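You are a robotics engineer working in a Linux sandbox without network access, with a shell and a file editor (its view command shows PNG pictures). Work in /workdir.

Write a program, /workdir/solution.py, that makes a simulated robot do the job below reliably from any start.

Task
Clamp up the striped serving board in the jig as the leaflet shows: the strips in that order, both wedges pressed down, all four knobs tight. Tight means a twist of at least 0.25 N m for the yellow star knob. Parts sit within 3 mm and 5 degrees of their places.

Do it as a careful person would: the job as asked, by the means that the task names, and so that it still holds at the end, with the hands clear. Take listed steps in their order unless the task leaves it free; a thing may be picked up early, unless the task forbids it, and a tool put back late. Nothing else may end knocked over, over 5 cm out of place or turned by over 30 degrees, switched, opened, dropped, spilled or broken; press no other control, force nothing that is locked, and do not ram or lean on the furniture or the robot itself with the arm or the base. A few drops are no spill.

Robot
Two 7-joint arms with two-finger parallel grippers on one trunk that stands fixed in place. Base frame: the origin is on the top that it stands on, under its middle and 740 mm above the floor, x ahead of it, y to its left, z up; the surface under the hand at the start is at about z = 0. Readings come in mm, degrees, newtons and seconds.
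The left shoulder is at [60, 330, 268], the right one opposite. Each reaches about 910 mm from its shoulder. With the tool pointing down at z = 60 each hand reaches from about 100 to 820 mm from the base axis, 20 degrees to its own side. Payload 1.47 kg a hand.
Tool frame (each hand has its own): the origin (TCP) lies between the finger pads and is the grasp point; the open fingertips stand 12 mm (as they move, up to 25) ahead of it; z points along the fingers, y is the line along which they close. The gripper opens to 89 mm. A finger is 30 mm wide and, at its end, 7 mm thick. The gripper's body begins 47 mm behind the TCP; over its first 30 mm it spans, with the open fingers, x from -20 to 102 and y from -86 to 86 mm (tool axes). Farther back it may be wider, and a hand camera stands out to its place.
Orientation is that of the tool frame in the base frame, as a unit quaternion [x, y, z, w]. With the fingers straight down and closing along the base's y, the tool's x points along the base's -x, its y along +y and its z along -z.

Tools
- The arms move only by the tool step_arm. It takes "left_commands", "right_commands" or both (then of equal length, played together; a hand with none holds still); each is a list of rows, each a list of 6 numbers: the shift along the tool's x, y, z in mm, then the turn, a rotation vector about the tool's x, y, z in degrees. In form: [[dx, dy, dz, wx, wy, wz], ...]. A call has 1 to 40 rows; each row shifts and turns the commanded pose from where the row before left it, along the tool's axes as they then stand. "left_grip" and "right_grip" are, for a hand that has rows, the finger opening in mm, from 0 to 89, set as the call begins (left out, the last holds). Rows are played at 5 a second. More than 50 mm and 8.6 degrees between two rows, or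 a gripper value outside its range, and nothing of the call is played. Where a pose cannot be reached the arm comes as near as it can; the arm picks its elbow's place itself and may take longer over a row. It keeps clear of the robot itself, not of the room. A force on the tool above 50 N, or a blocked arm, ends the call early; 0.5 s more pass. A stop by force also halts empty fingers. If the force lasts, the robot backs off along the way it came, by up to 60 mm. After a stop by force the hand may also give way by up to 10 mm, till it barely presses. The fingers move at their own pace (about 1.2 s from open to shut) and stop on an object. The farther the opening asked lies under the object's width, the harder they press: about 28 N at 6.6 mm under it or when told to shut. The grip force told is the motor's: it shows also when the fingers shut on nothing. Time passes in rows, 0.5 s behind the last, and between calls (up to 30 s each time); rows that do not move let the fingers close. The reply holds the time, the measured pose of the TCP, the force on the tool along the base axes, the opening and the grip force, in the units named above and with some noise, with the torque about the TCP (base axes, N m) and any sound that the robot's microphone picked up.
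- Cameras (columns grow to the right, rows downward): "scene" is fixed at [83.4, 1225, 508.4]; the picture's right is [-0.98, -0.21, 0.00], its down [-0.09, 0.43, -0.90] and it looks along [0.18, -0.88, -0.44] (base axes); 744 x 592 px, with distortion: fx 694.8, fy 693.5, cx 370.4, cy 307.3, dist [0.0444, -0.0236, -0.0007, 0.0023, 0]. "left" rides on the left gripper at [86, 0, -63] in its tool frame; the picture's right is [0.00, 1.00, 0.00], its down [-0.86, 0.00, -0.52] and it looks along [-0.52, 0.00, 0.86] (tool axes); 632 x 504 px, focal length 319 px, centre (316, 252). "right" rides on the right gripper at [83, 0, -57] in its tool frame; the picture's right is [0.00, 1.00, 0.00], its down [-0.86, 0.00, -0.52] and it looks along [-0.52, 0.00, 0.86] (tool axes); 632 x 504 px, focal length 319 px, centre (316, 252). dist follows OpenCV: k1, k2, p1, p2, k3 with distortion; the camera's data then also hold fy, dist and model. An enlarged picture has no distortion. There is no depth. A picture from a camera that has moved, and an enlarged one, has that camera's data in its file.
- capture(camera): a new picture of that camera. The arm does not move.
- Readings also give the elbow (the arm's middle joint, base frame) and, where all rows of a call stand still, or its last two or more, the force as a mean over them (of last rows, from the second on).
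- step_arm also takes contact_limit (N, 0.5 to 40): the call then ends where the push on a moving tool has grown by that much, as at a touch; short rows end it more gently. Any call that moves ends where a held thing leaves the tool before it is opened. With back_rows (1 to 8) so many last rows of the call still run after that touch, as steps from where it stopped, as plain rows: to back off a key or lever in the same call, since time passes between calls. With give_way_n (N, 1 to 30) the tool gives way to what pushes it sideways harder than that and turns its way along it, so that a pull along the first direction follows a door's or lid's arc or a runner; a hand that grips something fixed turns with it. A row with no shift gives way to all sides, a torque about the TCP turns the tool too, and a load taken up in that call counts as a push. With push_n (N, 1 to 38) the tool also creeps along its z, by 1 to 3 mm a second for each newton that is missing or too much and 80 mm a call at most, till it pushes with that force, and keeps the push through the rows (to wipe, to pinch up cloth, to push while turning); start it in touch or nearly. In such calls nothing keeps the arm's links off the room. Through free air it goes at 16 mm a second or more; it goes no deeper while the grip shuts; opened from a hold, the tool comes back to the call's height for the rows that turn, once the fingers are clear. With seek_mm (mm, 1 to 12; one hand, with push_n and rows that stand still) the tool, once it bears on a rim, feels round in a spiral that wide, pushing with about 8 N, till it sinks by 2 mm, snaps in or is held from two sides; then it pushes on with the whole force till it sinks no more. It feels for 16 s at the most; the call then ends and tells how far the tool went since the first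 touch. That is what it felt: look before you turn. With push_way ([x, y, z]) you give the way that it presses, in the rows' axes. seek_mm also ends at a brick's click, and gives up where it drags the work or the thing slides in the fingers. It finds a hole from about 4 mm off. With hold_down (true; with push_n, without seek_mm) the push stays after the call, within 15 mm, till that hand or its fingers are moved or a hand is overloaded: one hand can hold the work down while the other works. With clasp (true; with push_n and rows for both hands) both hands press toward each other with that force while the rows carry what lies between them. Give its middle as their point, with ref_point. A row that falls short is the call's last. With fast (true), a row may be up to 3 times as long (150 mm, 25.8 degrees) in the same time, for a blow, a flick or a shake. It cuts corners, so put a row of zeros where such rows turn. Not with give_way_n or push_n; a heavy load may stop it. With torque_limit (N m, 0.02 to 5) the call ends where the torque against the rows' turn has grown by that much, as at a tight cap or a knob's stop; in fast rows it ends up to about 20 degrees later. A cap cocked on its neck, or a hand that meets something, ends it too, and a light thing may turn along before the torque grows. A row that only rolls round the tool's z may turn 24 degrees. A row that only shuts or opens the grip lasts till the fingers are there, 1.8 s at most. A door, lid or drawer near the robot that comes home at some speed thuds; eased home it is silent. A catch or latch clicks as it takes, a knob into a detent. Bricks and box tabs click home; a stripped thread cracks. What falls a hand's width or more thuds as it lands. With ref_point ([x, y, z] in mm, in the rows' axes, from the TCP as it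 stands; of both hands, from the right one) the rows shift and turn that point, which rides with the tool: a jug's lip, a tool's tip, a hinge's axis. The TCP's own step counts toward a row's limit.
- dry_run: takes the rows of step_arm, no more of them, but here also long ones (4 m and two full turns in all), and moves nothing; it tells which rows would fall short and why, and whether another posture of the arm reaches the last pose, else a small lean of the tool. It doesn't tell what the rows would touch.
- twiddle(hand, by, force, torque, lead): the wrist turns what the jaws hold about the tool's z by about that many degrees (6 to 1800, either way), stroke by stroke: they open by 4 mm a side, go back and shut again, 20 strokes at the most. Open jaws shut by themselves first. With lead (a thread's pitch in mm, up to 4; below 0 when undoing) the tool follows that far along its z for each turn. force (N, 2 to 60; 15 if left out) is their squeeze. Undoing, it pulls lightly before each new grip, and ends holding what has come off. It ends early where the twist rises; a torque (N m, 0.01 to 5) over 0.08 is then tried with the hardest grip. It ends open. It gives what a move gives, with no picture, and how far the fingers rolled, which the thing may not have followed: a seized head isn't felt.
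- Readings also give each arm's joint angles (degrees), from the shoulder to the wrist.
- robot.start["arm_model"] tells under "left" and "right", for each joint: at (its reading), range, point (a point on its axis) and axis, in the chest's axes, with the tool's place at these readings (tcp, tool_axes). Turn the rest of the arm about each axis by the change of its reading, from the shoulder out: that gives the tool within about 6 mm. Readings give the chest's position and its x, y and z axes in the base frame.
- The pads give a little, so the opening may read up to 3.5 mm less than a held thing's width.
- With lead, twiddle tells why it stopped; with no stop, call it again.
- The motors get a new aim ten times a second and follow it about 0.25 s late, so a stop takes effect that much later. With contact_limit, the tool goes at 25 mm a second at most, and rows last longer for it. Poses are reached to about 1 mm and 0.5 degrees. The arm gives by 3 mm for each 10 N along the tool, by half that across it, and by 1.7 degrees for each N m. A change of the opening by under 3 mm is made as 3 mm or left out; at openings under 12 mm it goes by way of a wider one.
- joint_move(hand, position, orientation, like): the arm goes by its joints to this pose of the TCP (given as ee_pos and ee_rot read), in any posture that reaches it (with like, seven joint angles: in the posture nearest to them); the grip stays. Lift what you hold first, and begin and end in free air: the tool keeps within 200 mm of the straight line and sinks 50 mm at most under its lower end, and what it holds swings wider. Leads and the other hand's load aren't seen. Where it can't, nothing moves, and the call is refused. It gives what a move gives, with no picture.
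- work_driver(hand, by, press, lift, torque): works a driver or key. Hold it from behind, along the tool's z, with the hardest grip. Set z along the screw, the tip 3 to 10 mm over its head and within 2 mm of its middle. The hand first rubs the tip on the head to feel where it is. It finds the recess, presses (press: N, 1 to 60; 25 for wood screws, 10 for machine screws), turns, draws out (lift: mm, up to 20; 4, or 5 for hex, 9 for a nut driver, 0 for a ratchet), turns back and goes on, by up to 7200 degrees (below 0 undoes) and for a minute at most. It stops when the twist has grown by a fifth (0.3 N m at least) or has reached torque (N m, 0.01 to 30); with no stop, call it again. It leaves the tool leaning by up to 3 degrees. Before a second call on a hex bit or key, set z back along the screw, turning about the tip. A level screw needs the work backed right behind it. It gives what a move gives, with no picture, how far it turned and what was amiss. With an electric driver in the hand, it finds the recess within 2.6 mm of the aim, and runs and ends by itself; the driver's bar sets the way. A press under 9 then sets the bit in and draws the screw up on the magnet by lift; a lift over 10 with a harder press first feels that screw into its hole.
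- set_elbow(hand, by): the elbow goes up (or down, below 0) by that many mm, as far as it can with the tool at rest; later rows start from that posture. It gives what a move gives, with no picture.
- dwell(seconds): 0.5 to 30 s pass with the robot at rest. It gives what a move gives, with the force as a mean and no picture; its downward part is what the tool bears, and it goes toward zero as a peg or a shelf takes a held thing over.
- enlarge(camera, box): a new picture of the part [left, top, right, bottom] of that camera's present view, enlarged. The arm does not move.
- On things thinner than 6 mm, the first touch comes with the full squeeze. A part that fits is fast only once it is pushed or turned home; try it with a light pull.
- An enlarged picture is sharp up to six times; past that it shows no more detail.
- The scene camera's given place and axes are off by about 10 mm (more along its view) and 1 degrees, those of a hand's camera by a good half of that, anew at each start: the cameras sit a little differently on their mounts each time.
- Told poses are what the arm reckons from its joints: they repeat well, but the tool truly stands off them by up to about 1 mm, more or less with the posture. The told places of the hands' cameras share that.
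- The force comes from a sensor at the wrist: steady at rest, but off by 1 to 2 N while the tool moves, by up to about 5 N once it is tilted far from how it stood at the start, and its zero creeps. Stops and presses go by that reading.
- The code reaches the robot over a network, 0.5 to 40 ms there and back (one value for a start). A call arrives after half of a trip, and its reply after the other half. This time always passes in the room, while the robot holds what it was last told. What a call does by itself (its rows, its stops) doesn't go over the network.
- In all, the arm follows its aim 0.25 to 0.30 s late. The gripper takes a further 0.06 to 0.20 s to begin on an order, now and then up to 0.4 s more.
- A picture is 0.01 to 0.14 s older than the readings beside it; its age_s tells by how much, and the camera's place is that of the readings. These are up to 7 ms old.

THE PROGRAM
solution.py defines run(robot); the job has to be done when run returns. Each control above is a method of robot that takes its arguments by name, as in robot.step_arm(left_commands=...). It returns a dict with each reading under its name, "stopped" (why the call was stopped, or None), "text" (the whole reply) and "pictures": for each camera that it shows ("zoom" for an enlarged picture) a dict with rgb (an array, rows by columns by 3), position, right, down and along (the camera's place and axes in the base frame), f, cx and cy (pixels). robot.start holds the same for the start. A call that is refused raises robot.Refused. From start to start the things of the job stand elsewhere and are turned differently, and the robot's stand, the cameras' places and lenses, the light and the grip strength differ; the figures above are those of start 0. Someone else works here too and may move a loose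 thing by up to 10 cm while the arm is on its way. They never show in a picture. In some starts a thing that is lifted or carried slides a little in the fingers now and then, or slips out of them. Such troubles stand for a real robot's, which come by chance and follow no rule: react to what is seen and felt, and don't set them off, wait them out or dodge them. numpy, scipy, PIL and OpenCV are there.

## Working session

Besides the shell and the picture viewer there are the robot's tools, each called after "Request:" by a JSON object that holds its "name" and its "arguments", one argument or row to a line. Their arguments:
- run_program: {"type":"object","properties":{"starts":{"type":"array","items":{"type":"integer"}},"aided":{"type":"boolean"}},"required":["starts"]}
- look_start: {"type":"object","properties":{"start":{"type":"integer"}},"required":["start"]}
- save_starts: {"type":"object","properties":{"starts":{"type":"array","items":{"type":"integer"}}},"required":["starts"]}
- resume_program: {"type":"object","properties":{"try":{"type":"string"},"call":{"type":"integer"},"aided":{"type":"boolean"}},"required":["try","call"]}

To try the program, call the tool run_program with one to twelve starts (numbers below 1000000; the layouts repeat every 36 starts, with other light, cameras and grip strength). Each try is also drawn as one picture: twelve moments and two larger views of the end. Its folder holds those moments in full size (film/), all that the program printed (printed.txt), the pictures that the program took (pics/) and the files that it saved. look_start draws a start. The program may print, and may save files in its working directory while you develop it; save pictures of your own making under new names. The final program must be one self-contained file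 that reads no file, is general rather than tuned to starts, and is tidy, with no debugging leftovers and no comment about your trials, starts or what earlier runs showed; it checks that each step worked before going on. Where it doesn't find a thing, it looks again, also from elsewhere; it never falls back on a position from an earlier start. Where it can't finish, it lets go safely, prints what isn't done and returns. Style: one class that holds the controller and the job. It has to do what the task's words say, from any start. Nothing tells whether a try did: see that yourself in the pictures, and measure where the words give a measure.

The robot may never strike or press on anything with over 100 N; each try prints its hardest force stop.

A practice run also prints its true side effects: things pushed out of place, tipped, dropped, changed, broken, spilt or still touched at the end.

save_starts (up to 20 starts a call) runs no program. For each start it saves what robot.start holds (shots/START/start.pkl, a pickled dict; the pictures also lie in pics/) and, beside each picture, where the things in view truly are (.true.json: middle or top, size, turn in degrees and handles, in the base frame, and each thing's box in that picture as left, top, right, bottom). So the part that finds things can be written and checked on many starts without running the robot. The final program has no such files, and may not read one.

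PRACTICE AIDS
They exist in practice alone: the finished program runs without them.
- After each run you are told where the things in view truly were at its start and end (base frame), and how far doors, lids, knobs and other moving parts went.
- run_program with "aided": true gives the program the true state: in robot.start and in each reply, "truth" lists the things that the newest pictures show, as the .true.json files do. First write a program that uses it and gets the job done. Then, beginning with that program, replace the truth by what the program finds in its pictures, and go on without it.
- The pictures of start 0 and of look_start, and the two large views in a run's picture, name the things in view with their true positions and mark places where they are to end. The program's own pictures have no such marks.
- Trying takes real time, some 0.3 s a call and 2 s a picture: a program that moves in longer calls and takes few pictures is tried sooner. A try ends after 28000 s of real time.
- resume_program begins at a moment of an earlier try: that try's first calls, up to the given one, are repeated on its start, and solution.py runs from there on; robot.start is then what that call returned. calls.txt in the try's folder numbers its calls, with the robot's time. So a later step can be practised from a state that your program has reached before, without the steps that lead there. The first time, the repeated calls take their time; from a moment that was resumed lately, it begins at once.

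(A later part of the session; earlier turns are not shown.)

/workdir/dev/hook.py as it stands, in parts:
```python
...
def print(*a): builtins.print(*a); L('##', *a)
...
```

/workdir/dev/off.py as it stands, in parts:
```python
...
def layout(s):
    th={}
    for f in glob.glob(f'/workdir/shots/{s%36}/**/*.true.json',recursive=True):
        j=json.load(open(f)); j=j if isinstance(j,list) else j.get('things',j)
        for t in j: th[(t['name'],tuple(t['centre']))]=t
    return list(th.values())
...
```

```bash
cd /workdir; sed -n 470,899p src/g_job.py
```

```text
            if fit.agreement > 0.6 and (miss < (3, slack, 3, 3, 3, slack)).all():
                self.placed.append(Record(kind=kind, frame=self.jig @ goal))
                return
        raise RuntimeError(f"the {kind.name} isn't in its place")

    # ------------------------------------------------------------ planning a part's way

    def pick_costs(self, hand, part, frame):
        """The costs of a part's grasps; close by the robot, those that it may just allow count too."""
        own = part.kind.grasps.cost + self.blame(hand, frame @ part.kind.grasps.frame)
        for margin, toll in ((SELF_MARGIN, 0), (SELF_MARGIN - 8, 10), (SELF_MARGIN - 16, 14)):
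            costs = grasp_costs(self.arms[hand], part.kind, frame,
                                self.obstacles(part, hand, margin=margin), own + toll, 7)
            if np.isfinite(costs).any() or frame[0, 3] > 260:
                break
        return costs

    def place_costs(self, hand, part, goal, costs):
        """For each of the kind's twins, the costs of its grasps with the part set into the jig."""
        kind, obstacles = part.kind, self.obstacles(part, hand)
        if kind is KNOB:
            angle = self.stroke_range(hand, goal[:2, 3])[1]
            upright = (kind.grasps.frame[:, 2, 2] < -0.999) & (angle >= 108)
            costs = np.where(upright, costs + (288 - angle) / 100, np.inf)
        if kind is OAK:
            ahead = -inv(kind.grasps.frame)[:, 0, 3]
            costs = costs + abs(ahead - 45) / 45
        return np.array([grasp_costs(self.arms[hand], kind, frame, obstacles,
                                     costs + self.blame(hand, frame @ kind.grasps.frame), 5)
                         for frame in self.jig @ goal @ np.array(kind.twins)])

    def direct_plan(self, part, frame, goal):
        """The best way for one hand to take a part that lies at frame to its goal."""
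        plans = []
        for hand in HANDS:
            costs = self.place_costs(hand, part, goal, self.pick_costs(hand, part, frame))
            twin, grasp = np.unravel_index(costs.argmin(), costs.shape)
            plans.append(Record(part=part, hand=hand, grasp=grasp, twin=part.kind.twins[twin],
                                cost=costs.min() + 0.6 * (hand != self.hand)))
        return min(plans, key=lambda plan: plan.cost)

    def free_spots(self, part, rest):
        """Frames on the table where a part could lie with room round it, handy ones first."""
        places = product(range(160, 521, 30), self.jig[1, 3] + np.arange(-540, 541, 30))
        turns = np.array([turn(z=yaw) @ rest for yaw in range(0, 360, 30)])
        frames = np.concatenate([shift(x, y) @ turns for x, y in places])
        room = clearance(frames, part.kind.boxes, self.covers(part, margin=SELF_MARGIN))
        costs = norm(frames[:, :2, 3] - (330, self.jig[1, 3] / 2), axis=1) / 8 - np.minimum(room, 45)
        spots = []
        for k in np.argsort(costs):
            if room[k] > 20 and all(np.dot(apart(frames[k], spot), (1, 1.5)) > 100 for spot in spots):
                spots.append(frames[k])
                if len(spots) == 20:
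                    break
        return spots

    def relay_plan(self, part, goal, rest):
        """The best way to lay a part down elsewhere in this rest, with an eye to its goal."""
        best = Record(cost=np.inf)
        picks = {hand: self.pick_costs(hand, part, part.frame) for hand in HANDS}
        obstacles = {hand: self.obstacles(part, hand) for hand in HANDS}
        for spot in self.free_spots(part, rest):
            ways = [(grasp_costs(self.arms[hand], part.kind, spot @ twin, obstacles[hand], picks[hand], 7),
                     hand, twin) for hand, twin in product(HANDS, part.kind.twins)]
            costs, hand, twin = min(ways, key=lambda way: way[0].min())
            if costs.min() < best.cost - 4:
                cost = costs.min() + min(self.direct_plan(part, spot, goal).cost, 20) + 3
                if cost < best.cost:
                    best = Record(part=part, hand=hand, grasp=costs.argmin(), spot=spot @ twin, cost=cost)
            if best.cost < 9:
                break
        return best

    def aside_plan(self, part):
        """The best way just to take a part up; a bar by its end, which leaves room for a hand-over."""
        toll = 4 * (abs(part.kind.grasps.frame[:, 0, 3]) < 55) * part.kind.long
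        costs = np.array([self.pick_costs(hand, part, part.frame) + toll for hand in HANDS])
        hand, grasp = np.unravel_index(costs.argmin(), costs.shape)
        return Record(part=part, hand=HANDS[hand], grasp=grasp, cost=costs.min() + 30)

    def plan(self, kind, goal):
        """What to do next to get a part of this kind to its goal; one on top of things goes first."""
        parts = [part for part in self.loose if part.kind is kind]
        parts = [part for part in parts
                 if not any(lies_as(kind, part.frame, rest) for rest in kind.rests)] or parts
        if not parts:
            raise RuntimeError(f"no {kind.name} is to be seen")
        plans = [self.direct_plan(part, part.frame, goal) for part in parts]
        best = min(plans, key=lambda plan: plan.cost - (plan.part.distance == 0))
        unsure = [plan for plan in plans if plan.part.distance > 0]
        if best.cost < 7 or unsure:
            return best if best.cost < 7 else min(unsure, key=lambda plan: plan.cost)
        neighbours = [other for other in self.loose if other.kind in PARTS and any(
            clearance(part.frame, kind.boxes, carried(other.frame, other.kind.boxes))[0] < 25
            for part in parts)]
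        for rest in kind.rests[:1 if kind.long else None]:
            best = cheapest([best] + [self.relay_plan(part, goal, rest) for part in parts])
            if np.isfinite(best.cost):
                return best
        best = cheapest([best] + [self.aside_plan(part) for part in neighbours])
        if np.isfinite(best.cost):
            return best
        raise RuntimeError(f"no {kind.name} can be taken")

    # ------------------------------------------------------------ handling parts

    def take(self, part, number):
        """Shuts the fingers on a part with one of its kind's grasps, after a last look."""
        kind = part.kind
        grasp, width = kind.grasps.frame[number], kind.grasps.width[number]
        room = clearance(withdrawn(part.frame @ grasp, 8), hand_boxes(width + 7),
                         self.obstacles(part, margin=0))[0]
        self.grip(width + 7 + 2 * np.clip(room - 3, 0, 5))
        self.travel(withdrawn(part.frame @ grasp, 55))
        fit = fit_part(kind, part.frame, [self.look()], self.covers(part), 6, (4, 4, 0.3, 0.2, 0.2, 4))
        part.distance = np.inf
        if fit.agreement < 0.55 or max(apart(fit.frame, part.frame)) > 5:
            raise RuntimeError(f"the {kind.name} isn't where it was seen")
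        self.reach(withdrawn(part.frame @ grasp, 40))
        if self.feel(part.frame @ grasp, 6, 25) > 3:
            raise RuntimeError("the fingers met something")
        self.grip(width - 8)
        if abs(self.reading("opening") - width) > 2.5:
            raise RuntimeError(f"the fingers didn't shut on the {kind.name}")
        offset = untwist(inv(self.tool()) @ part.frame @ grasp) * (1, 0, 1, 0, 1, 0)
        self.forget(part)
        self.loads[self.hand] = Record(kind=kind, width=width, held=twist(offset) @ inv(grasp))

    def release(self, spare, height=60):
        """Opens the fingers by this much and takes them away from the load."""
        self.grip(self.loads.pop(self.hand).width + spare)
        self.reach(withdrawn(self.tool(), height), exact=False)

    def put_down(self, spot):
        target, kind = spot @ inv(self.load.held), self.load.kind
        self.travel(raised(target, 55))
        if self.feel(raised(target, -5), 5, 25) > 22:
            raise RuntimeError("something lies in the way")
        self.loose.append(Record(kind=kind, frame=spot, distance=np.inf))
        self.release(12)

    def put_aside(self):
        """Lays the load on a free spot, its usual way up if the grasp allows that."""
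        load = self.load
        for rest in load.kind.rests:
            spots = np.reshape([spot @ twin for spot in self.free_spots(load, rest)
                                for twin in load.kind.twins], (-1, 4, 4))
            tools = raised(spots @ inv(load.held), 8)
            costs = (self.pose_costs(self.hand, tools, hand_boxes(load.width + 12), 3)
                     + np.where(tools[:, 2, 2] < -0.55, 1 + tools[:, 2, 2], np.inf))
            if np.isfinite(costs).any():
                return self.put_down(spots[costs.argmin()])
        raise RuntimeError(f"there is nowhere to put the {load.kind.name}")

    def hand_over(self):
        """Passes a bar that lay on its side to the other hand, which grips its other two faces."""
        giver, taker, load, kind = self.hand, other_hand(self.hand), self.load, self.load.kind
        lean = turn(x=-45 * np.sign(self.arms[giver].point[0][1]))
        tools = np.array([shift(380, 0, 250) @ turn(z=yaw) @ lean @ downward(camera)
                          @ shift(*-load.held[:3, 3]) for yaw in (0, -25, 25) for camera in (0, 180)])
        usual = kind.rests[0] @ np.array(kind.twins)[:, None] @ kind.grasps.frame
        grasps = np.where(usual[..., 2, 2].min(0) < -0.95, kind.grasps.cost, np.inf)
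        obstacles, body = self.obstacles(hand=taker), grown(hand_boxes(load.width + 20), 30)
        costs = np.array([
            grasp_costs(self.arms[taker], kind, tool @ load.held, obstacles + carried(tool, body),
                        grasps + cost + self.blame(taker, tool @ load.held @ kind.grasps.frame), 17)
            for tool, cost in zip(tools, self.pose_costs(giver, tools, self.body(), 20))])
        if np.isinf(costs.min()):
            raise RuntimeError(f"the {kind.name} can't be handed over")
        meeting, grasp = np.unravel_index(costs.argmin(), costs.shape)
        self.travel(tools[meeting])
        load.frame, self.hand = self.tool() @ load.held, taker
        self.take(load, grasp)
        self.hand = giver
        self.release(20)
        self.use(taker)

    def fetch(self, kind, goal):
        """Brings a part over its goal in the jig; returns the goal turned as the part is held."""
        for _ in range(16):
            if not any(part.kind is kind for part in self.loose):
                self.search([kind])
            plan = self.plan(kind, goal)
            part = plan.part
            if np.isfinite(plan.cost):
                self.use(plan.hand)
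            if part.distance > 0:
                self.inspect(part)
                continue
            self.take(part, plan.grasp)
            self.rise(55)
            if hasattr(plan, "twin"):
                self.hover(raised(goal @ plan.twin @ inv(self.load.held), 70))
                return goal @ plan.twin
            if hasattr(plan, "spot"):
                self.put_down(plan.spot)
                continue
            if part.kind.long and abs(self.load.held[1, 2]) > 0.7:
                self.hand_over()
            self.put_aside()
        raise RuntimeError(f"the {kind.name} couldn't be brought to the jig")

    def lower(self, goal, offset, start):
        """Lowers the load from this height at an offset from its goal; how high it touches."""
        target = self.jig @ shift(*offset) @ goal @ inv(self.load.held)
        self.reach(raised(target, start))
        return self.feel(raised(target, -4), 5, start + 4) - 4

    def insert(self, goal, depth, offsets):
        """Lowers the load into a seat of this depth; where it catches, tries beside it.

        If it stops a little high everywhere, it has slid down in the fingers.
        """
        start, tried = depth + 8, []
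        for offset in [(0, 0), *offsets]:
            height = self.lower(goal, offset, start)
            if height < depth / 4:
                return
            tried.append((height, tuple(offset)))
            start = max(height, depth) + 5
            self.rise(start - height)
            if len(tried) > 2 and min(tried)[0] < 7:
                break
        height, offset = min(tried)
        if height > 7 or self.lower(goal, offset, start) > 7:
            raise RuntimeError(f"the {self.load.kind.name} doesn't go in")

    def recover(self):
        """Gets the hands clear and empty after something went wrong, and looks for lost parts."""
        if not self.load:
            self.grip(self.reading("opening") + 8)
        self.move(withdrawn(self.tool(), np.clip(150 - self.tool()[2, 3], 30, 150)))
        x, y = self.tool()[:2, 3]
        for hand in sorted(self.loads, key=lambda hand: hand != self.hand):
            self.use(hand)
            self.put_aside()
        if self.jig is not None:
            self.scan(np.clip(x, 130, 500), np.clip(y, self.jig[1, 3] - 500, self.jig[1, 3] + 500), PARTS)
            self.search(PARTS)

    # ------------------------------------------------------------ the steps of the job

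    def lay_strip(self, number):
        """Sets a strip down with room for a finger, then pushes it against the others."""
        kind = STRIPS[number]
        width = kind.size[1]
        back = FENCE - sum(strip.size[1] for strip in STRIPS[:number + 1])
        goal = shift(0, back + width / 2, FLOOR + kind.size[2] / 2)
        spot = shift(y=-18) @ goal
        strip = next((part for part in self.loose if part.kind is kind and any(
            np.less(apart(self.jig @ goal, part.frame @ twin), (21, 4)).all() for twin in kind.twins)), None)
        if not strip:
            self.insert(self.fetch(kind, spot), 12, ALONG_RAILS)
            self.release(5)
        tips, thickness = (BOARD - 6.5, 7.2) if number == len(STRIPS) - 1 else (FLOOR + 4, 13.3)
        behind = self.jig @ shift(0, back - 22 - thickness, tips + fingertip(0))
        self.forget(strip)
        behind = self.go_to_any([behind @ downward(yaw) for yaw in (0, 180)], 0, 55)
        if self.feel(behind, 5, 30) > 3:
            raise RuntimeError("there is no room behind the strip")
        toward = self.jig[:3, 1]
        for _ in range(3):
            gap = self.feel(shift(*26 * toward) @ behind, 7, 30) - 4
            self.reach(shift(*-5 * toward) @ self.tool())
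            if gap < 1.5:
                break
        self.rise(60)
        self.check(kind, goal, 2.5)

    def lay_pressure_bar(self):
        back = FENCE - sum(strip.size[1] for strip in STRIPS)
        goal = shift(0, back - 10, FLOOR + 12)
        self.insert(self.fetch(PRESSURE_BAR, shift(y=-6) @ goal), 12, ALONG_RAILS)
        self.reach(raised(self.tool(), 2))
        self.feel(shift(*10 * self.jig[:3, 1]) @ self.tool(), 8, 12)
        self.release(12)
        self.check(PRESSURE_BAR, goal, 2.5)

    def set_wedge(self, x):
        goal = shift(x, -78.5, 58)
        self.insert(self.fetch(WEDGE, shift(0, -1, 4) @ goal), 30, ROUND_GUIDE)
        self.release(10)
        self.check(WEDGE, raised(goal, 1), 5)

    def press_wedge(self, x):
        top = self.jig @ shift(x, -78.5, 88 + fingertip(0))
        top = self.go_to_any([top @ downward(yaw) for yaw in range(0, 360, 90)], 0, 25)
        self.feel(raised(top, -4), 6, 30)
        self.play([STILL] * 8, push_n=36)
        height = self.tool()[2, 3] - top[2, 3]
        self.play([[0, 0, -7, 0, 0, 0]] * 5)
        if height > 2:
            raise RuntimeError("the wedge doesn't go down")

    def lay_oak_bar(self, x):
        goal = shift(x, 0, BOARD + 9) @ turn(z=90)
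        self.insert(self.fetch(OAK, goal), 28, ROUND_STUD)
        self.release(12)
        self.check(OAK, goal, 3)

    def stroke_range(self, hand, stud):
        """The first tool pose and the angle of the longest stroke that a hand has at a stud."""
        arm = self.arms[hand]
        frames = np.array([shift(*stud) @ downward(yaw) for yaw in range(0, 360, 18)])
        tools = raised(self.jig @ frames, BOARD + 48)
        joints, costs = inverse(arm, tools)
        room = clearance(tools, hand_boxes(54), self.surroundings(hand, SELF_MARGIN))
        free = (costs < 4) & (abs(joints[:, 6]) < 160) & (room > 8)
        order = np.argsort(joints[:, 6] * (arm.axis[6] @ arm.tool[:3, 2]))
        best = max((run[free[run]] for run in np.split(order, np.flatnonzero(~free[order]))), key=len)
        return (frames[best[0]], 36 * ((len(best) - 1) // 2)) if len(best) else (None, 0)

    def roll(self, angle, **options):
        count = max(int(np.ceil(abs(angle) / 24)), 1)
        return self.play([[0, 0, 0, 0, 0, float(angle / count)]] * count, **options)

    def start_knob(self, stud):
        """Seats a knob on a stud and turns it till a light pull shows that the thread holds."""
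        self.fetch(KNOB, shift(*stud, STUD_TOP + 11))
        for x, y in [(0, 0), *ROUND_STUD]:
            first, angle = self.stroke_range(self.hand, stud)
            middle = self.load.held[:3, 3]
            seat = shift(x, y, STUD_TOP + 11) @ first @ shift(*-middle)
            self.travel(raised(self.jig @ seat, 12))
            self.feel(raised(self.jig @ seat, -5), 4, 17)
            self.roll(angle, push_n=5, ref_point=middle.tolist())
            if not self.play([[0, 0, -1, 0, 0, 0]] * 8, contact_limit=4):
                break
            self.hover(raised(inv(self.jig) @ self.tool(), 60))
        else:
            raise RuntimeError("the knob's thread doesn't catch")
        self.grip(self.loads.pop(self.hand).width + 10)
        self.knobs[stud] = Record(hand=self.hand, turned=angle, offset=np.zeros(3))
        self.placed.append(Record(kind=KNOB, frame=self.jig @ shift(*stud, STUD_TOP + 7)))

    def round_knob(self, stud, share):
        """Sets the open fingers round a knob, this share into the stroke; returns the stroke's angle."""
        knob = self.knobs[stud]
        first, angle = self.stroke_range(knob.hand, stud)
        middle = max(STUD_TOP + 10 - PITCH * knob.turned / 360, BOARD + 29)
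        frame = shift(*knob.offset) @ raised(first, middle + fingertip(35.5)) @ turn(z=share * angle)
        if self.hand == knob.hand and norm((self.tool() - self.jig @ frame)[:3, 3]) < 8:
            rolled = (untwist(inv(self.jig @ first) @ self.tool())[5] + 30) % 360 - 30
            self.roll(share * angle - rolled)
            self.reach(self.jig @ frame)
        else:
            self.use(knob.hand)
            self.hover(raised(frame, 70))
            self.grip(46)
            self.reach(raised(self.jig @ frame, 28))
            if self.feel(self.jig @ frame, 6, 28) > 3:
                raise RuntimeError("the fingers met something")
        return angle

    def run_down(self, stud, limit=None):
        """Turns a knob down its stud, by so many degrees in all or till it meets the bar."""
        knob = self.knobs[stud]
        for _ in range(24):
            if limit and knob.turned >= limit:
                return self.rise(50)
            angle = self.round_knob(stud, 0)
            angle = min(angle, limit - knob.turned) if limit else angle
            self.grip(26)
            if abs(self.reading("opening") - 36) > 2.5:
                raise RuntimeError("the fingers didn't shut on the knob")
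            start = inv(self.jig) @ self.tool()
            knob.offset += start[:3, 1] * (start[:2, 1] @ (start[:2, 3] - stud - knob.offset[:2]))
            free = self.roll(angle, push_n=3, torque_limit=0.15)
            knob.turned += angle if free else untwist(inv(self.jig @ start) @ self.tool())[5] % 360
            self.grip(46)
            if not free and knob.turned > 1500:
                return self.rise(50)
        raise RuntimeError("the knob doesn't come down")

    def tighten(self, stud):
        for _ in range(6):
            angle = self.round_knob(stud, 0.5)
            if "torque asked" in self.call("twiddle", hand=self.hand, by=min(angle / 2, 108), force=40,
                                           torque=0.4, lead=PITCH):
                return self.rise(50)
        raise RuntimeError("the knob doesn't get tight")

    def attempt(self, name, step, *arguments):
        """Does a step, and tidies up and tries again where it goes wrong; false if it stays undone."""
        for setbacks in range(7):
            try:
                if setbacks:
                    self.recover()
                step(*arguments)
                return True
            except RuntimeError as trouble:
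                print(f"{name}: {trouble}.")
                self.setbacks.append((self.hand, self.aim))
        return False

    def finish(self):
        """Lets go of whatever is held, on top of what lies under it if need be, and stands back."""
        for self.hand in sorted(HANDS, key=lambda hand: hand != self.hand):
            if self.load:
                self.feel(raised(self.tool(), -self.tool()[2, 3]), 4, 120)
                self.release(12)
            self.travel(self.parking(self.hand))

    def steps(self):
        return ([("Finding the jig and the parts", self.survey)]
                + [(f"Laying strip {k + 1}", self.lay_strip, k) for k in range(len(STRIPS))]
                + [("Laying the pressure bar", self.lay_pressure_bar)]
                + [("Setting a wedge", self.set_wedge, x) for x in GUIDES]
                + [("Pressing a wedge", self.press_wedge, x) for x in GUIDES]
                + [("Laying an oak bar", self.lay_oak_bar, x) for x in (-96, 96)]
                + [step for x in (-96, 96) for step in (
                    ("Starting a knob", self.start_knob, (x, -108)),
                    ("Running a knob down", self.run_down, (x, -108), 1400),
                    ("Starting a knob", self.start_knob, (x, 108)),
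                    ("Running a knob down", self.run_down, (x, 108)),
                    ("Running a knob down", self.run_down, (x, -108)))]
                + [("Pressing a wedge again", self.press_wedge, x) for x in GUIDES]
                + [("Tightening a knob", self.tighten, stud) for stud in STUDS])

    def work(self):
        steps = self.steps()
        while steps and self.attempt(*steps[0]):
            steps.pop(0)
        if steps:
            print("Not done:", "; ".join(step[0].lower() for step in steps))
        self.attempt("Standing back", self.finish)


def run(robot):
    BoardClamper(robot).work()
```

```bash
cd /workdir; cat dev/hook.py; cat dev/lg.sh; cat dev/build.sh; cat dev/t_plan.py; cat dev/ed.py; cat dev/off.py; cat dev/sv.py
```

```text
# ---- development hook (not part of the final program)
import pickle, time, sys, os, traceback, builtins
np.set_printoptions(suppress=True, precision=1, linewidth=200)
_log = open('log.txt', 'w'); _n = [0, 0]; _t0 = time.time()
def L(*a): builtins.print(*a, file=_log, flush=True)
def print(*a): builtins.print(*a); L('##', *a)
def _who():
    f = sys._getframe(2); out = []
    while f and len(out) < 12:
        if f.f_code.co_name in BoardClamper.__dict__ and f.f_code.co_name not in ('play', 'call', 'work', 'attempt', 'move'): out.append(f.f_code.co_name)
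        f = f.f_back
    return '<'.join(out[:4])
_call = BoardClamper.call
def call(self, control, **k):
    _n[0] += 1; who = _who(); h = self.hand; err = None
    try: out = _call(self, control, **k)
    except RuntimeError as e: err = e; out = None; L(_n[0], 'EXC', e)
    r = self.state
    if out == 'refused': L(_n[0], 'REFUSED', control, who, k.get('position')); return out
    S = self.state; rows = k.get(h + '_commands', [])
    opts = {a: b for a, b in k.items() if not a.endswith('_commands') and a not in ('camera', 'hand', 'orientation', 'like', 'position', 'ref_point')}
    if control != 'capture':
        extra = ' | '.join(l for l in r['text'].split('\n') if not l.startswith(('left_', 'right_', 'chest', 'time_s', 'left joints', 'right joints', 'stopped', 'stops so')))
        L(_n[0], '%.0f/%.0f' % (S['time_s'], time.time() - _t0), h[0], control[:4], who, len(rows), opts or '', 'p', S[h + '_ee_pos'], 'F', S[h + '_contact_force'], 'T%.2f' % S[h + '_torque'][2], 'o', S[h + '_opening'], 'q', np.int32(S[h + '_joint angles']), (r.get('stopped') or '')[:110], extra[:250])
    if err: raise err
    return out
BoardClamper.call = call
_look = BoardClamper.look
def look(self):
    v = _look(self); _n[1] += 1; v.n = _n[0]; os.makedirs('v', exist_ok=True)
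    L(_n[0], 'LOOK', sys._getframe(1).f_code.co_name, sys._getframe(2).f_code.co_name)
    cv2.imwrite('v/%04d.png' % v.n, v.rgb[..., ::-1])
    lite = lambda P: [(KINDS.index(p.kind), p.frame) for p in P]
    pickle.dump(dict(tool=v.tool, mount=self.arms[self.hand].mount, told=v.told, joints=v.joints, zeros=self.arms[self.hand].zeros, hand=self.hand, opening=v.opening, jig=self.jig, loose=lite(self.loose), placed=lite(self.placed),
                     load=self.load and (KINDS.index(self.load.kind), self.load.held), who=sys._getframe(1).f_code.co_name + '<' + sys._getframe(2).f_code.co_name, truth=self.state.get('truth')), open('v/%04d.pkl' % v.n, 'wb'))
    return v
BoardClamper.look = look
_fit = fit_part
def fit_part(kind, frame, *a, **k):
    f = _fit(kind, frame, *a, **k); who = sys._getframe(1).f_code.co_name
    if who in ('take', 'check'): L('   fit', who, kind.name, '%.2f %.2f' % (f.score, f.agreement), untwist(inv(frame) @ f.frame))
    return f
def _wrap(name, show):
    old = getattr(BoardClamper, name)
    def new(self, *a, **k):
        j = self.jig; r = old(self, *a, **k); L('  ', name, show(self, r, j, *a)); return r
    setattr(BoardClamper, name, new)
_ls = lambda s: ' '.join('%s(%.0f,%.0f,%.0f)' % (p.kind.name[:4] * (p.kind is not STAND) or 'STND', *p.frame[:3, 3]) for p in s.loose)
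_wrap('track_jig', lambda s, r, j, *a: (r, untwist(inv(j) @ s.jig)[[0, 1, 5]]))
_wrap('calibrate', lambda s, r, j, *a: (untwist(s.arms[s.hand].mount), untwist(s.jig)[[0, 1, 5]], s.arms[s.hand].zeros * 10))
_wrap('survey', lambda s, r, j, *a: (_ls(s), [k.name for k in s.missing(KINDS)], s.room[0][0][:3, 3]))
_wrap('inspect', lambda s, r, j, *a: _ls(s))
_wrap('take', lambda s, r, j, *a: untwist(s.load.held))
_wrap('feel', lambda s, r, j, *a: '%.1f' % r)
_wrap('plan', lambda s, r, j, *a: (r.part.kind.name, r.part.frame[:3, 3], r.hand, round(float(r.cost), 1), 'direct' if hasattr(r, 'twin') else r.spot[:3, 3] if hasattr(r, 'spot') else 'aside', untwist(r.part.kind.grasps.frame[r.grasp])))
_att = BoardClamper.attempt
def attempt(self, name, step, *a):
    L('==== %s %s call %d' % (name, a, _n[0]))
    lite = lambda P: [dict(vars(p), kind=KINDS.index(p.kind)) for p in P]
    pickle.dump(dict(start=self.robot.start, hand=self.hand, jig=self.jig, arms=self.arms, room=self.room, loose=lite(self.loose), placed=lite(self.placed), k=self._k, knobs=self.knobs, n=_n[0], setbacks=self.setbacks), open('state_%d.pkl' % _n[0], 'wb'))
    self._k += 1
    if STOP is not None and self._k > STOP: raise SystemExit
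    return _att(self, name, step, *a)
BoardClamper.attempt = attempt
def run(robot):
    class R:
        def __getattr__(s, n): return getattr(robot, n)
        def dry_run(s, **k):
            _n[0] += 1; r = robot.dry_run(**k); L(_n[0], 'dry', r['text'][:330].replace('\n', ' ')); return r
    r = R(); st = None
    if RESUME.endswith('.pkl'):
        st = pickle.load(open(RESUME, 'rb')); r.start = st['start']; _n[0] = int(RESUME.split('_')[-1][:-4])
    c = BoardClamper(r); c._k = 0
    if st:
        c.state.update(robot.start); c._k = st['k']
        for a in ('hand', 'jig', 'arms', 'room', 'knobs', 'setbacks'): setattr(c, a, st.get(a, getattr(c, a)))
        for h in st.get('mounts', ()): c.arms[h].mount = st['mounts'][h]
        for a in ('loose', 'placed'): setattr(c, a, [Record(**dict(p, kind=KINDS[p['kind']])) for p in st[a]])
        steps = c.steps()[st['k']:]; c.steps = lambda: steps
    try: c.work()
    except SystemExit: pass
    except Exception: print(traceback.format_exc())
    L('END', time.time() - _t0)
if INJECT:
    _rng = np.random.default_rng(INJECT); _due = [None]; _take = BoardClamper.take; _call2 = BoardClamper.call
    def take(self, part, number):
        _take(self, part, number)
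        if len(self.loads) == 1 and _rng.random() < 0.4: _due[0] = int(_rng.integers(1, 4))
    def call(self, control, **k):
        if _due[0] is not None and control != 'capture':
            _due[0] -= 1
            if _due[0] < 0 and self.load and self.tool()[2, 3] < 190:
                _due[0] = None; w = self.loads.pop(self.hand).width
                _call2(self, 'step_arm', **{self.hand + '_commands': [STILL], self.hand + '_grip': w + 6.0})
                raise RuntimeError('INJECTED drop')
            if not self.load: _due[0] = None
        return _call2(self, control, **k)
    BoardClamper.take = take; BoardClamper.call = call
#!/bin/bash
# lg.sh run from to [all]
F='reach<travel\|LOOK'; [ -n "$4" ] && F='zzzz'
sed -n "$2,$3p" /workdir/runs/$1/log.txt | grep -v "$F" | sed 's/step //; s/stopped in row/SR/; s/the force on the tool changed by as much as was asked.*/TOUCH/; s/; the commanded pose is now the measured one//; s/  */ /g; s/, /,/g; s/_limit//; s/\(\.[0-9]\)[0-9]\{3,\}/\1/g' | cut -c1-${W:-230}
#!/bin/bash
# build.sh final | build.sh [STOP [RESUME]]
cd /workdir
cat src/[a-z]_*.py > solution.py
if [ "$1" != final ]; then printf '\nINJECT = '${INJECT:-0}'\nSTOP = %s\nRESUME = "/workdir/%s"\n' "${1:-None}" "$2" >> solution.py; cat dev/hook.py >> solution.py; fi
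python3 -c "import ast;ast.parse(open('solution.py').read())"
"""offline: plan every layout from its true places"""
exec(open('/workdir/dev/off.py').read())
class Fake:
    Refused=ValueError
    def __init__(s,n): s.start=pickle.load(open(f'/workdir/shots/{n}/start.pkl','rb'))
def world(n):
    c=BoardClamper(Fake(n)); L=layout(n); j=[t for t in L if t['name']=='clamping jig'][0]
    c.jig=shift(*j['centre'][:2])@turn(z=j['yaw'])
    c.room=carried(shift(590,c.jig[1,3])@turn(y=24),[block((0,200),(-232,232),(0,305))])+carried(shift(y=c.jig[1,3]),BEYOND)
    c.loose=[Record(kind=TK[t['name']],frame=true_pose(t),distance=0) for t in L if t['name'] in TK]
    for h in HANDS:
        T=c.parking(h); c.state[h+'_ee_pos']=T[:3,3]; c.state[h+'_ee_rot']=Rotation.from_matrix(T[:3,:3]).as_quat(); c.state[h+'_joint angles']=inverse(c.arms[h],T)[0][0]
    return c
def goals():
    G=[];b=FENCE
    for k in STRIPS: b-=k.size[1]; g=shift(0,b+k.size[1]/2,40.5); G.append((k,shift(y=-18)@g,g))
    g=shift(0,b-10,40); G.append((PRESSURE_BAR,shift(y=-6)@g,g))
    G+=[(WEDGE,shift(x,-79.5,62),shift(x,-78.5,58)) for x in GUIDES]
    G+=[(OAK,)+(shift(x,0,62)@turn(z=90),)*2 for x in(-96,96)]
    G+=[(KNOB,shift(*s,90),shift(*s,82)) for s in STUDS]
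    return G
if __name__=='__main__':
  for n in list(map(int,sys.argv[1:])) or range(36):
    c=world(n); out=[]; t0=time.time()
    for k,g,end in goals():
        if not any(p.kind is k for p in c.loose): out.append('-')
        else:
            try:
                p=c.plan(k,g); c.hand=p.hand; c.forget(p.part)
                T=p.part.frame@k.grasps.frame[p.grasp]; tilt=np.degrees(np.arccos(-min(1,T[2,2]) if T[2,2]>-1 else 1))
                out.append('%s%s%.0f'%(p.hand[0],'' if hasattr(p,'twin') else 'RELAY' if hasattr(p,'spot') else 'ASIDE',p.cost)+('/%.0f'%tilt if tilt>1 else ''))
            except RuntimeError: out.append('FAIL%s%s'%(k.name,[p.frame[:2,3].tolist() for p in c.loose if p.kind is k]))
        c.placed.append(Record(kind=k,frame=c.jig@end))
    print(n,' '.join(out),'%.0fs'%(time.time()-t0),flush=True)
def sub(f,old,new,n=1):
    f='/workdir/src/'+f+'.py' if '/' not in f else f
    s=open(f).read(); assert old in s,(f,old[:60]); open(f,'w').write(s.replace(old,new) if n==0 else s.replace(old,new,n))
def between(f,a,b,new):
    f='/workdir/src/'+f+'.py' if '/' not in f else f
    s=open(f).read(); i=s.index(a); j=s.index(b,i); open(f,'w').write(s[:i]+new+s[j:])
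"""offline helpers: exec the source pieces, load saved views"""
import glob,pickle,sys,time,numpy as np
np.set_printoptions(suppress=True,precision=2,linewidth=170)
SRC=''.join(open(f).read() for f in sorted(glob.glob('/workdir/src/[a-z]_*.py')))
exec(compile(SRC,'solution_src','exec'),globals())
TK={'cherry strip':CHERRY,'narrow maple strip':NARROW,'walnut strip':WALNUT,'wide maple strip':WIDE,'oak clamping bar':OAK,'pressure bar':PRESSURE_BAR,'wedge':WEDGE,'yellow star knob':KNOB,'wedge stand':STAND}
def true_pose(t):
    k=TK[t['name']]; c=np.array(t['centre']); a=t['yaw']
    if k is OAK: a+=90
    if k is PRESSURE_BAR: c=c-[0,0,10]
    T=shift(*c)@turn(z=a)@turn(x=t['tilt'] if k is WEDGE else 0)
    if k in (CHERRY,NARROW,WALNUT,WIDE) and T[2,3]==13: T[2,3]=12.5
    return T
def truth_of(V):
    th={}
    for v in V:
        for t in v['truth'] or []: th[(t['name'],tuple(t['centre']))]=t
    return list(th.values())
STARTS=(4,6,11,13,15,16,24,27,32,34)
def load(s): return pickle.load(open(f'/workdir/runs/008_start{s}/views.pkl','rb'))
def calibrated(s):
    """views with mounts fitted on all of a start's pictures"""
    C=pickle.load(open('/workdir/dev/mounts.pkl','rb')); V=load(s); out=[]; jig=None
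    for h in HANDS:
        vs=[make_view(v['pic'],v['tool'],C[s,h],v['opening']) for v in V if v['hand']==h]
        jig,m,n=fit_screws(vs,C[s,h,'jig'],C[s,h],6)
        for w,v in zip(vs,[v for v in V if v['hand']==h]): w.tag=v['tag']; w.hand=h
        out+=vs
    return out,jig,truth_of(V)
import json
def layout(s):
    th={}
    for f in glob.glob(f'/workdir/shots/{s%36}/**/*.true.json',recursive=True):
        j=json.load(open(f)); j=j if isinstance(j,list) else j.get('things',j)
        for t in j: th[(t['name'],tuple(t['centre']))]=t
    return list(th.values())
def draw(v,fits,scale=2,covers=[]):
    im=cv2.resize(v.rgb[...,::-1],None,fx=scale,fy=scale,interpolation=cv2.INTER_CUBIC)
    for k,T in fits:
        p,n,_=silhouette(k,T,v,box_planes(own_hand(v)+covers))
        for u in (project(v,p)+.5)*scale-.5: cv2.circle(im,tuple(int(round(x*16)) for x in u),16,(255,255,0),-1,cv2.LINE_AA,4)
    return im
"""sv.py run out cols scale n... : logged views with the model drawn in"""
exec(open('/workdir/dev/off.py').read())
def logged(run,n):
    d=pickle.load(open(f'{run}/v/{n:04d}.pkl','rb')); rgb=cv2.imread(f'{run}/v/{n:04d}.png')[...,::-1].copy()
    return make_view(dict(rgb=rgb,f=319.2,cx=316,cy=252),d['tool'],d['mount'],d['opening']),d
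if __name__=='__main__':
    run,out,cols,sc=sys.argv[1],sys.argv[2],int(sys.argv[3]),float(sys.argv[4]); ims=[]
    ns=[int(a) for a in sys.argv[5:]] or sorted(int(f[-8:-4]) for f in glob.glob(run+'/v/*.pkl'))
    for n in ns:
        v,d=logged(run,n); P=[(KINDS[k],T) for k,T in d['loose']+d['placed']]
        if d['load']: P.append((KINDS[d['load'][0]],v.tool@d['load'][1]))
        im=draw(v,P,2)
        if d['jig'] is not None:
            for u in (project(v,moved(d['jig'],SCREWS))+.5)*2-.5: cv2.circle(im,tuple(int(x) for x in np.clip(u,-99,9999)),3,(255,0,255),-1)
        im=cv2.resize(im,None,fx=sc/2,fy=sc/2,interpolation=cv2.INTER_AREA); cv2.putText(im,f"{n} {d['who']}",(4,14),0,.5,(255,0,255)); ims.append(im)
    while len(ims)%cols: ims.append(ims[0]*0)
    cv2.imwrite(out,np.vstack([np.hstack(ims[i:i+cols]) for i in range(0,len(ims),cols)]))
```

```bash
cd /workdir; for s in 3 34 13; do echo == $s; cat runs/024_start$s/printed.txt | head -40; wc -l runs/024_start$s/log.txt; ls runs/024_start$s | head -50 | tr '\n' ' '; done
```

```text
== 3
Laying strip 3: the part slipped out of the fingers.
Laying strip 3: the walnut strip isn't where it was seen.
Starting a knob: the arm fell short.
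Starting a knob: the arm fell short.
Starting a knob: the arm fell short.
Starting a knob: the arm fell short.
Starting a knob: the arm fell short.
Starting a knob: the arm fell short.
Starting a knob: the arm fell short.
Not done: starting a knob; running a knob down; running a knob down; pressing a wedge again; pressing a wedge again; tightening a knob; tightening a knob; tightening a knob; tightening a knob
1061 runs/024_start3/log.txt
calls.txt film film.png log.txt pics printed.txt solution.py state_0.pkl state_105.pkl state_132.pkl state_189.pkl state_218.pkl state_283.pkl state_317.pkl state_347.pkl state_369.pkl state_393.pkl state_435.pkl state_440.pkl state_446.pkl state_469.pkl state_498.pkl state_528.pkl state_554.pkl state_630.pkl state_666.pkl state_680.pkl state_704.pkl state_729.pkl state_76.pkl state_807.pkl v == 34
Laying strip 1: the part slipped out of the fingers.
Laying strip 4: the part slipped out of the fingers.
Laying strip 7: no cherry strip can be taken.
Laying strip 7: no cherry strip can be taken.
Laying strip 7: no cherry strip can be taken.
Laying strip 7: no cherry strip can be taken.
Laying strip 7: no cherry strip can be taken.
Laying strip 7: no cherry strip can be taken.
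Laying strip 7: no cherry strip can be taken.
Not done: laying strip 7; laying the pressure bar; setting a wedge; setting a wedge; pressing a wedge; pressing a wedge; laying an oak bar; laying an oak bar; starting a knob; running a knob down; starting a knob; running a knob down; running a knob down; starting a knob; running a knob down; starting a knob; running a knob down; running a knob down; pressing a wedge again; pressing a wedge again; tightening a knob; tightening a knob; tightening a knob; tightening a knob
424 runs/024_start34/log.txt
calls.txt film film.png log.txt pics printed.txt solution.py state_0.pkl state_126.pkl state_154.pkl state_182.pkl state_226.pkl state_255.pkl state_283.pkl state_309.pkl state_77.pkl v == 13
Starting a knob: no knob is to be seen.
Starting a knob: no knob is to be seen.
Starting a knob: no knob is to be seen.
Starting a knob: no knob is to be seen.
Starting a knob: no knob is to be seen.
Starting a knob: no knob is to be seen.
Starting a knob: no knob is to be seen.
Not done: starting a knob; running a knob down; running a knob down; pressing a wedge again; pressing a wedge again; tightening a knob; tightening a knob; tightening a knob; tightening a knob
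1312 runs/024_start13/log.txt
calls.txt film film.png log.txt pics printed.txt solution.py state_0.pkl state_101.pkl state_1078.pkl state_129.pkl state_167.pkl state_213.pkl state_241.pkl state_276.pkl state_314.pkl state_344.pkl state_381.pkl state_420.pkl state_425.pkl state_431.pkl state_493.pkl state_518.pkl state_543.pkl state_564.pkl state_590.pkl state_634.pkl state_652.pkl state_674.pkl state_695.pkl state_73.pkl v 
```

```bash
cd /workdir; grep -n '====\|##' runs/024_start3/log.txt | tail -14; n=$(grep -n '==== Starting' runs/024_start3/log.txt | tail -1 | cut -d: -f1); W=260 dev/lg.sh 024_start3 $n $((n+60)) all
```

```text
849:==== Running a knob down ((-96, 108),) call 630
886:==== Running a knob down ((-96, -108),) call 666
903:==== Starting a knob ((96, -108),) call 680
934:==== Running a knob down ((96, -108), 1400) call 704
962:==== Starting a knob ((96, 108),) call 729
976:## Starting a knob: the arm fell short.
990:## Starting a knob: the arm fell short.
1002:## Starting a knob: the arm fell short.
1016:## Starting a knob: the arm fell short.
1029:## Starting a knob: the arm fell short.
1041:## Starting a knob: the arm fell short.
1054:## Starting a knob: the arm fell short.
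1055:## Not done: starting a knob; running a knob down; running a knob down; pressing a wedge again; pressing a wedge again; tightening a knob; tightening a knob; tightening a knob; tightening a knob
1056:==== Standing back () call 807
==== Starting a knob ((96,108),) call 729
 plan ('knob',array([159.6,309.8,11.4]),'left',16.2,array([310. ,-60.5,11. ]),array([ 3.4,-10.6,19.3,-128.5,93.3,34.4]))
730 1353/2134 r reach<travel<use<fetch 3 p [279.1,54.7,219.1] F [0.4,-0.1,-0.2] T0.01 o 46.1 q [ 41 -4 18 123 2 61 91] 
731 1355/2136 r join swing<travel<use<fetch 0 p [488.0,-200.6,291.6] F [0.4,0.0,0.0] T0.00 o 46.1 q [ 5 -6 11 113 1 72 68] 
732 1356/2137 r join swing<travel<use<fetch 0 p [449.0,-527.1,365.0] F [0.5,-0.2,0.0] T0.00 o 46.1 q [-37 -8 9 103 1 84 45] 
733 1358/2139 r join swing<travel<use<fetch 0 p [194.2,-716.9,434.9] F [0.3,0.2,0.0] T0.01 o 46.1 q [-73 -10 2 93 0 96 23] 
734 1360/2140 r join swing<travel<use<fetch 0 p [-96.4,-666.1,500.4] F [0.3,-0.3,0.2] T0.00 o 46.1 q [-110 -11 -3 82 0 108 0] 
735 1361/2141 l grip<take<fetch<start_knob 1 {'left_grip': 52.5} p [-97.4,666.9,499.6] F [0.3,0.3,0.0] T0.02 o 52.1 q [-110 -11 -3 82 -1 108 0] 
736 1363/2143 l join swing<travel<take<fetch 0 p [119.7,606.2,473.2] F [0.2,0.6,-0.2] T-0.02 o 52.1 q [-73 -21 -4 95 1 115 6] 
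737 1365/2145 l join swing<travel<take<fetch 0 p [212.3,449.0,444.7] F [0.4,0.8,-0.4] T-0.01 o 52.1 q [-43 -32 -1 108 5 123 11] 
738 1366/2146 l join swing<travel<take<fetch 0 p [169.4,313.4,415.5] F [0.4,0.4,-0.2] T0.04 o 52.1 q [ -8 -42 0 120 8 130 17] 
739 1369/2149 l reach<travel<take<fetch 10 p [171.0,315.3,106.9] F [0.3,0.6,-0.2] T0.05 o 52.1 q [ -8 -39 1 171 7 77 10] left hand out of reach,approached as far as the arm can: row 9 (row 9: the arm would meet the robot's body; short by 21.0 mm and 0.0 degree
740 1370/2150 l reach<travel<take<fetch 2 p [171.1,315.4,106.9] F [0.3,0.6,-0.2] T0.05 o 52.1 q [ -8 -39 1 171 7 77 10] left hand out of reach,approached as far as the arm can: row 1 (row 1: the arm would meet the robot's body; short by 22.0 mm and 0.0 degrees
741 1371/2150 l reach<travel<take<fetch 2 p [171.1,315.4,106.9] F [0.4,0.7,-0.2] T0.05 o 52.1 q [ -8 -39 1 171 7 77 10] left hand out of reach,approached as far as the arm can: row 1 (row 1: the arm would meet the robot's body; short by 22.0 mm and 0.0 degrees
## Starting a knob: the arm fell short.
742 1372/2151 l grip<recover 1 {'left_grip': 60.1} p [171.1,315.4,106.9] F [0.3,0.6,-0.3] T0.05 o 60.0 q [ -8 -39 1 171 7 77 10] 
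743 1373/2153 l recover 3 p [170.5,315.1,149.3] F [0.6,0.5,-0.3] T0.03 o 60.0 q [ -8 -45 0 166 7 88 11] 
744 1375/2155 l reach<travel<look_at<look_over 7 p [171.2,314.2,389.3] F [0.7,0.5,-0.2] T0.03 o 60.0 q [ -8 -44 0 126 7 127 16] 
745 1378/2157 l join swing<travel<look_at<look_over 0 p [186.3,276.1,346.6] F [0.0,0.3,0.2] T0.08 o 60.0 q [ 26 -51 6 135 -5 112 148] 
746 1380/2158 l reach<travel<look_at<look_over 2 p [186.8,275.9,316.1] F [0.5,0.2,0.5] T0.10 o 60.0 q [ 26 -53 7 141 -4 108 148] 
747 1381/2160 l grip<look_at<look_over<scan 1 {'left_grip': 89.0} p [186.9,276.0,316.1] F [0.4,0.2,0.6] T0.10 o 88.8 q [ 26 -53 7 141 -4 108 148] 
748 LOOK look_at look_over
 plan ('knob',array([159.6,309.8,11.4]),'left',18.2,array([310. ,-60.5,11. ]),array([ 3.4,-10.6,19.3,-128.5,93.3,34.4]))
749 1387/2169 l grip<take<fetch<start_knob 1 {'left_grip': 52.5} p [186.8,276.0,316.1] F [0.4,0.1,0.5] T0.09 o 52.8 q [ 26 -53 7 141 -4 108 148] 
750 1390/2172 l join swing<travel<take<fetch 0 p [170.6,313.8,415.4] F [0.5,0.5,-0.3] T0.04 o 52.8 q [ -8 -42 0 120 8 130 16] 
751 1393/2174 l reach<travel<take<fetch 10 p [171.4,315.5,106.7] F [0.3,0.6,-0.3] T0.05 o 52.8 q [ -8 -39 1 171 7 77 10] left hand out of reach,approached as far as the arm can: row 9 (row 9: the arm would meet the robot's body; short by 21.0 mm and 0.0 degree
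752 1393/2175 l reach<travel<take<fetch 2 p [171.6,315.5,107.0] F [0.4,0.8,-0.3] T0.06 o 52.8 q [ -8 -40 1 171 7 77 10] left hand out of reach,approached as far as the arm can: row 1 (row 1: the arm would meet the robot's body; short by 21.0 mm and 0.0 degrees
753 1394/2176 l reach<travel<take<fetch 2 p [171.6,315.4,106.9] F [0.4,0.8,-0.3] T0.06 o 52.8 q [ -8 -40 1 171 7 77 10] left hand out of reach,approached as far as the arm can: row 1 (row 1: the arm would meet the robot's body; short by 22.0 mm and 0.0 degrees
## Starting a knob: the arm fell short.
754 1395/2177 l grip<recover 1 {'left_grip': 60.8} p [171.6,315.4,106.9] F [0.4,0.9,-0.3] T0.07 o 60.7 q [ -8 -40 1 171 7 77 10] 
755 1396/2178 l recover 3 p [171.0,315.1,149.3] F [0.7,0.3,-0.6] T0.01 o 60.7 q [ -8 -46 1 166 7 88 11] 
756 1398/2180 l reach<travel<look_at<look_over 7 p [171.8,314.7,389.8] F [0.6,0.6,-0.4] T0.03 o 60.7 q [ -8 -44 0 126 7 126 16] 
757 1402/2183 l join swing<travel<look_at<look_over 0 p [186.8,276.0,316.0] F [0.1,0.1,0.1] T0.08 o 60.7 q [ 25 -53 7 141 -4 108 148] 
758 1403/2184 l grip<look_at<look_over<scan 1 {'left_grip': 89.0} p [186.8,276.0,315.9] F [0.1,0.1,0.1] T0.07 o 88.8 q [ 25 -53 7 141 -4 108 148] 
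759 LOOK look_at look_over
 plan ('knob',array([159.6,309.8,11.4]),'left',19.4,array([310. ,-60.5,11. ]),array([-18.6,0. ,18.6,166.3,-0. ,68.9]))
760 1409/2193 l grip<take<fetch<start_knob 1 {'left_grip': 52.5} p [187.0,276.1,317.0] F [0.4,0.5,0.0] T0.09 o 52.8 q [ 25 -53 7 141 -4 108 148] 
761 1410/2195 l join swing<travel<take<fetch 0 p [161.5,290.7,415.2] F [0.2,0.5,0.4] T0.14 o 52.8 q [ 58 -40 4 125 -20 135 145] 
762 1413/2196 l reach<travel<take<fetch 10 p [162.0,290.8,274.0] F [0.4,0.0,-0.1] T0.15 o 52.8 q [ 10 -61 40 151 -4 107 117] left hand out of reach,approached as far as the arm can: row 4 (row 4: the arm would meet the robot's body; short by 6.0 mm and 0.0 deg
763 1414/2198 l reach<travel<take<fetch 5 p [161.5,291.0,415.7] F [0.3,0.0,0.2] T0.15 o 52.8 q [ 4 -56 32 128 -16 122 106] 
## Starting a knob: the arm fell short.
764 1415/2199 l grip<recover 1 {'left_grip': 60.8} p [161.5,291.0,415.6] F [0.3,0.0,0.3] T0.14 o 60.7 q [ 4 -56 32 128 -16 122 106] 
765 1416/2200 l recover 2 p [161.1,291.1,445.3] F [0.4,0.0,0.4] T0.15 o 60.7 q [ 4 -53 31 122 -19 125 104] 
766 1418/2202 l join swing<travel<look_at<look_over 0 p [146.7,282.8,427.3] F [0.3,0.1,0.1] T0.09 o 60.7 q [ 35 -57 18 126 -16 123 114] 
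767 1419/2203 l join swing<travel<look_at<look_over 0 p [138.4,263.7,399.3] F [0.0,0.4,0.0] T0.04 o 60.7 q [ 69 -60 4 130 -14 121 124] 
768 1421/2204 l grip<look_at<look_over<scan 1 {'left_grip': 89.0} p [138.3,263.8,399.3] F [0.0,0.4,0.1] T0.04 o 88.8 q [ 69 -60 4 130 -14 121 124] 
769 LOOK look_at look_over
 plan ('knob',array([159.6,309.8,11.4]),'left',20.2,array([310. ,-60.5,11. ]),array([ 3.4,-10.6,19.3,-128.5,93.3,34.4]))
770 1426/2214 l grip<take<fetch<start_knob 1 {'left_grip': 52.5} p [138.3,263.8,399.2] F [0.0,0.2,0.1] T0.04 o 52.8 q [ 69 -60 4 130 -14 121 124] 
771 1428/2216 l join swing<travel<take<fetch 0 p [147.0,287.5,401.5] F [0.2,0.2,0.1] T0.08 o 52.8 q [ 27 -51 3 125 -2 126 68] 
772 1430/2217 l join swing<travel<take<fetch 0 p [170.5,313.8,415.8] F [0.1,0.6,0.0] T0.05 o 52.8 q [ -8 -42 0 120 8 130 17] 
773 1433/2219 l reach<travel<take<fetch 10 p [169.5,315.1,107.7] F [0.6,0.7,-0.5] T0.05 o 52.8 q [ -8 -39 1 171 7 78 10] left hand out of reach,approached as far as the arm can: row 9 (row 9: the arm would meet the robot's body; short by 23.0 mm and 0.0 degree
774 1434/2220 l reach<travel<take<fetch 2 p [170.0,315.2,106.5] F [0.1,0.7,-0.2] T0.06 o 52.8 q [ -8 -39 1 171 7 77 10] left hand out of reach,approached as far as the arm can: row 1 (row 1: the arm would meet the robot's body; short by 21.0 mm and 0.0 degrees
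775 1434/2221 l reach<travel<take<fetch 2 p [170.0,315.2,106.6] F [0.2,0.6,0.0] T0.05 o 52.8 q [ -8 -39 1 171 7 77 10] left hand out of reach,approached as far as the arm can: row 1 (row 1: the arm would meet the robot's body; short by 21.0 mm and 0.0 degrees)
## Starting a knob: the arm fell short.
776 1436/2222 l grip<recover 1 {'left_grip': 60.8} p [170.0,315.2,106.6] F [0.2,0.7,0.0] T0.06 o 60.7 q [ -8 -39 1 171 7 77 10] 
777 1437/2223 l recover 3 p [169.5,315.1,150.2] F [-0.1,0.7,-0.8] T0.06 o 60.7 q [ -8 -45 1 166 7 88 11] 
778 1439/2225 l reach<travel<look_at<look_over 7 p [169.3,314.1,389.6] F [0.4,0.6,-0.2] T0.04 o 60.7 q [ -8 -44 0 126 7 127 16] 
779 1442/2228 l join swing<travel<look_at<look_over 0 p [185.9,275.6,346.4] F [0.4,0.3,0.0] T0.10 o 60.7 q [ 26 -51 6 136 -5 112 148] 
780 1443/2229 l reach<travel<look_at<look_over 2 p [185.0,277.3,315.9] F [0.5,0.1,0.3] T0.09 o 60.7 q [ 26 -53 6 141 -4 109 148] 
781 1444/2230 l grip<look_at<look_over<scan 1 {'left_grip': 89.0} p [185.0,277.3,315.9] F [0.4,0.1,0.3] T0.09 o 88.8 q [ 26 -53 6 141 -4 109 148] 
```

```bash
cd /workdir; python3 dev/sv.py runs/024_start3 /tmp/a.jpg 2 1 748 769; python3 - <<'E'
exec(open('/workdir/dev/off.py').read())
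for t in layout(3): print(t['name'],t['centre'],t['yaw'])
E
```

```text
clamping jig [387.0, 150.0, 40.0] -90.0
cherry strip [345.0, 452.0, 13.0] 3.0
narrow maple strip [398.0, -32.0, 13.0] 5.0
walnut strip [342.0, 350.0, 13.0] 2.0
wide maple strip [446.0, 524.0, 13.0] 8.0
walnut strip [371.0, 600.0, 13.0] 177.0
narrow maple strip [273.0, 389.0, 13.0] 178.0
cherry strip [400.0, -91.0, 13.0] 5.0
pressure bar [356.0, -159.0, 22.0] -6.0
wedge [184.0, 214.0, 7.0] -54.0
oak clamping bar [432.0, -217.0, 9.0] -87.0
wedge [115.0, -160.0, 7.0] -139.0
oak clamping bar [316.0, -318.0, 9.0] -79.0
yellow star knob [160.0, 310.0, 11.0] 22.0
yellow star knob [56.0, 154.0, 11.0] 51.0
yellow star knob [157.0, 119.0, 11.0] -130.0
```

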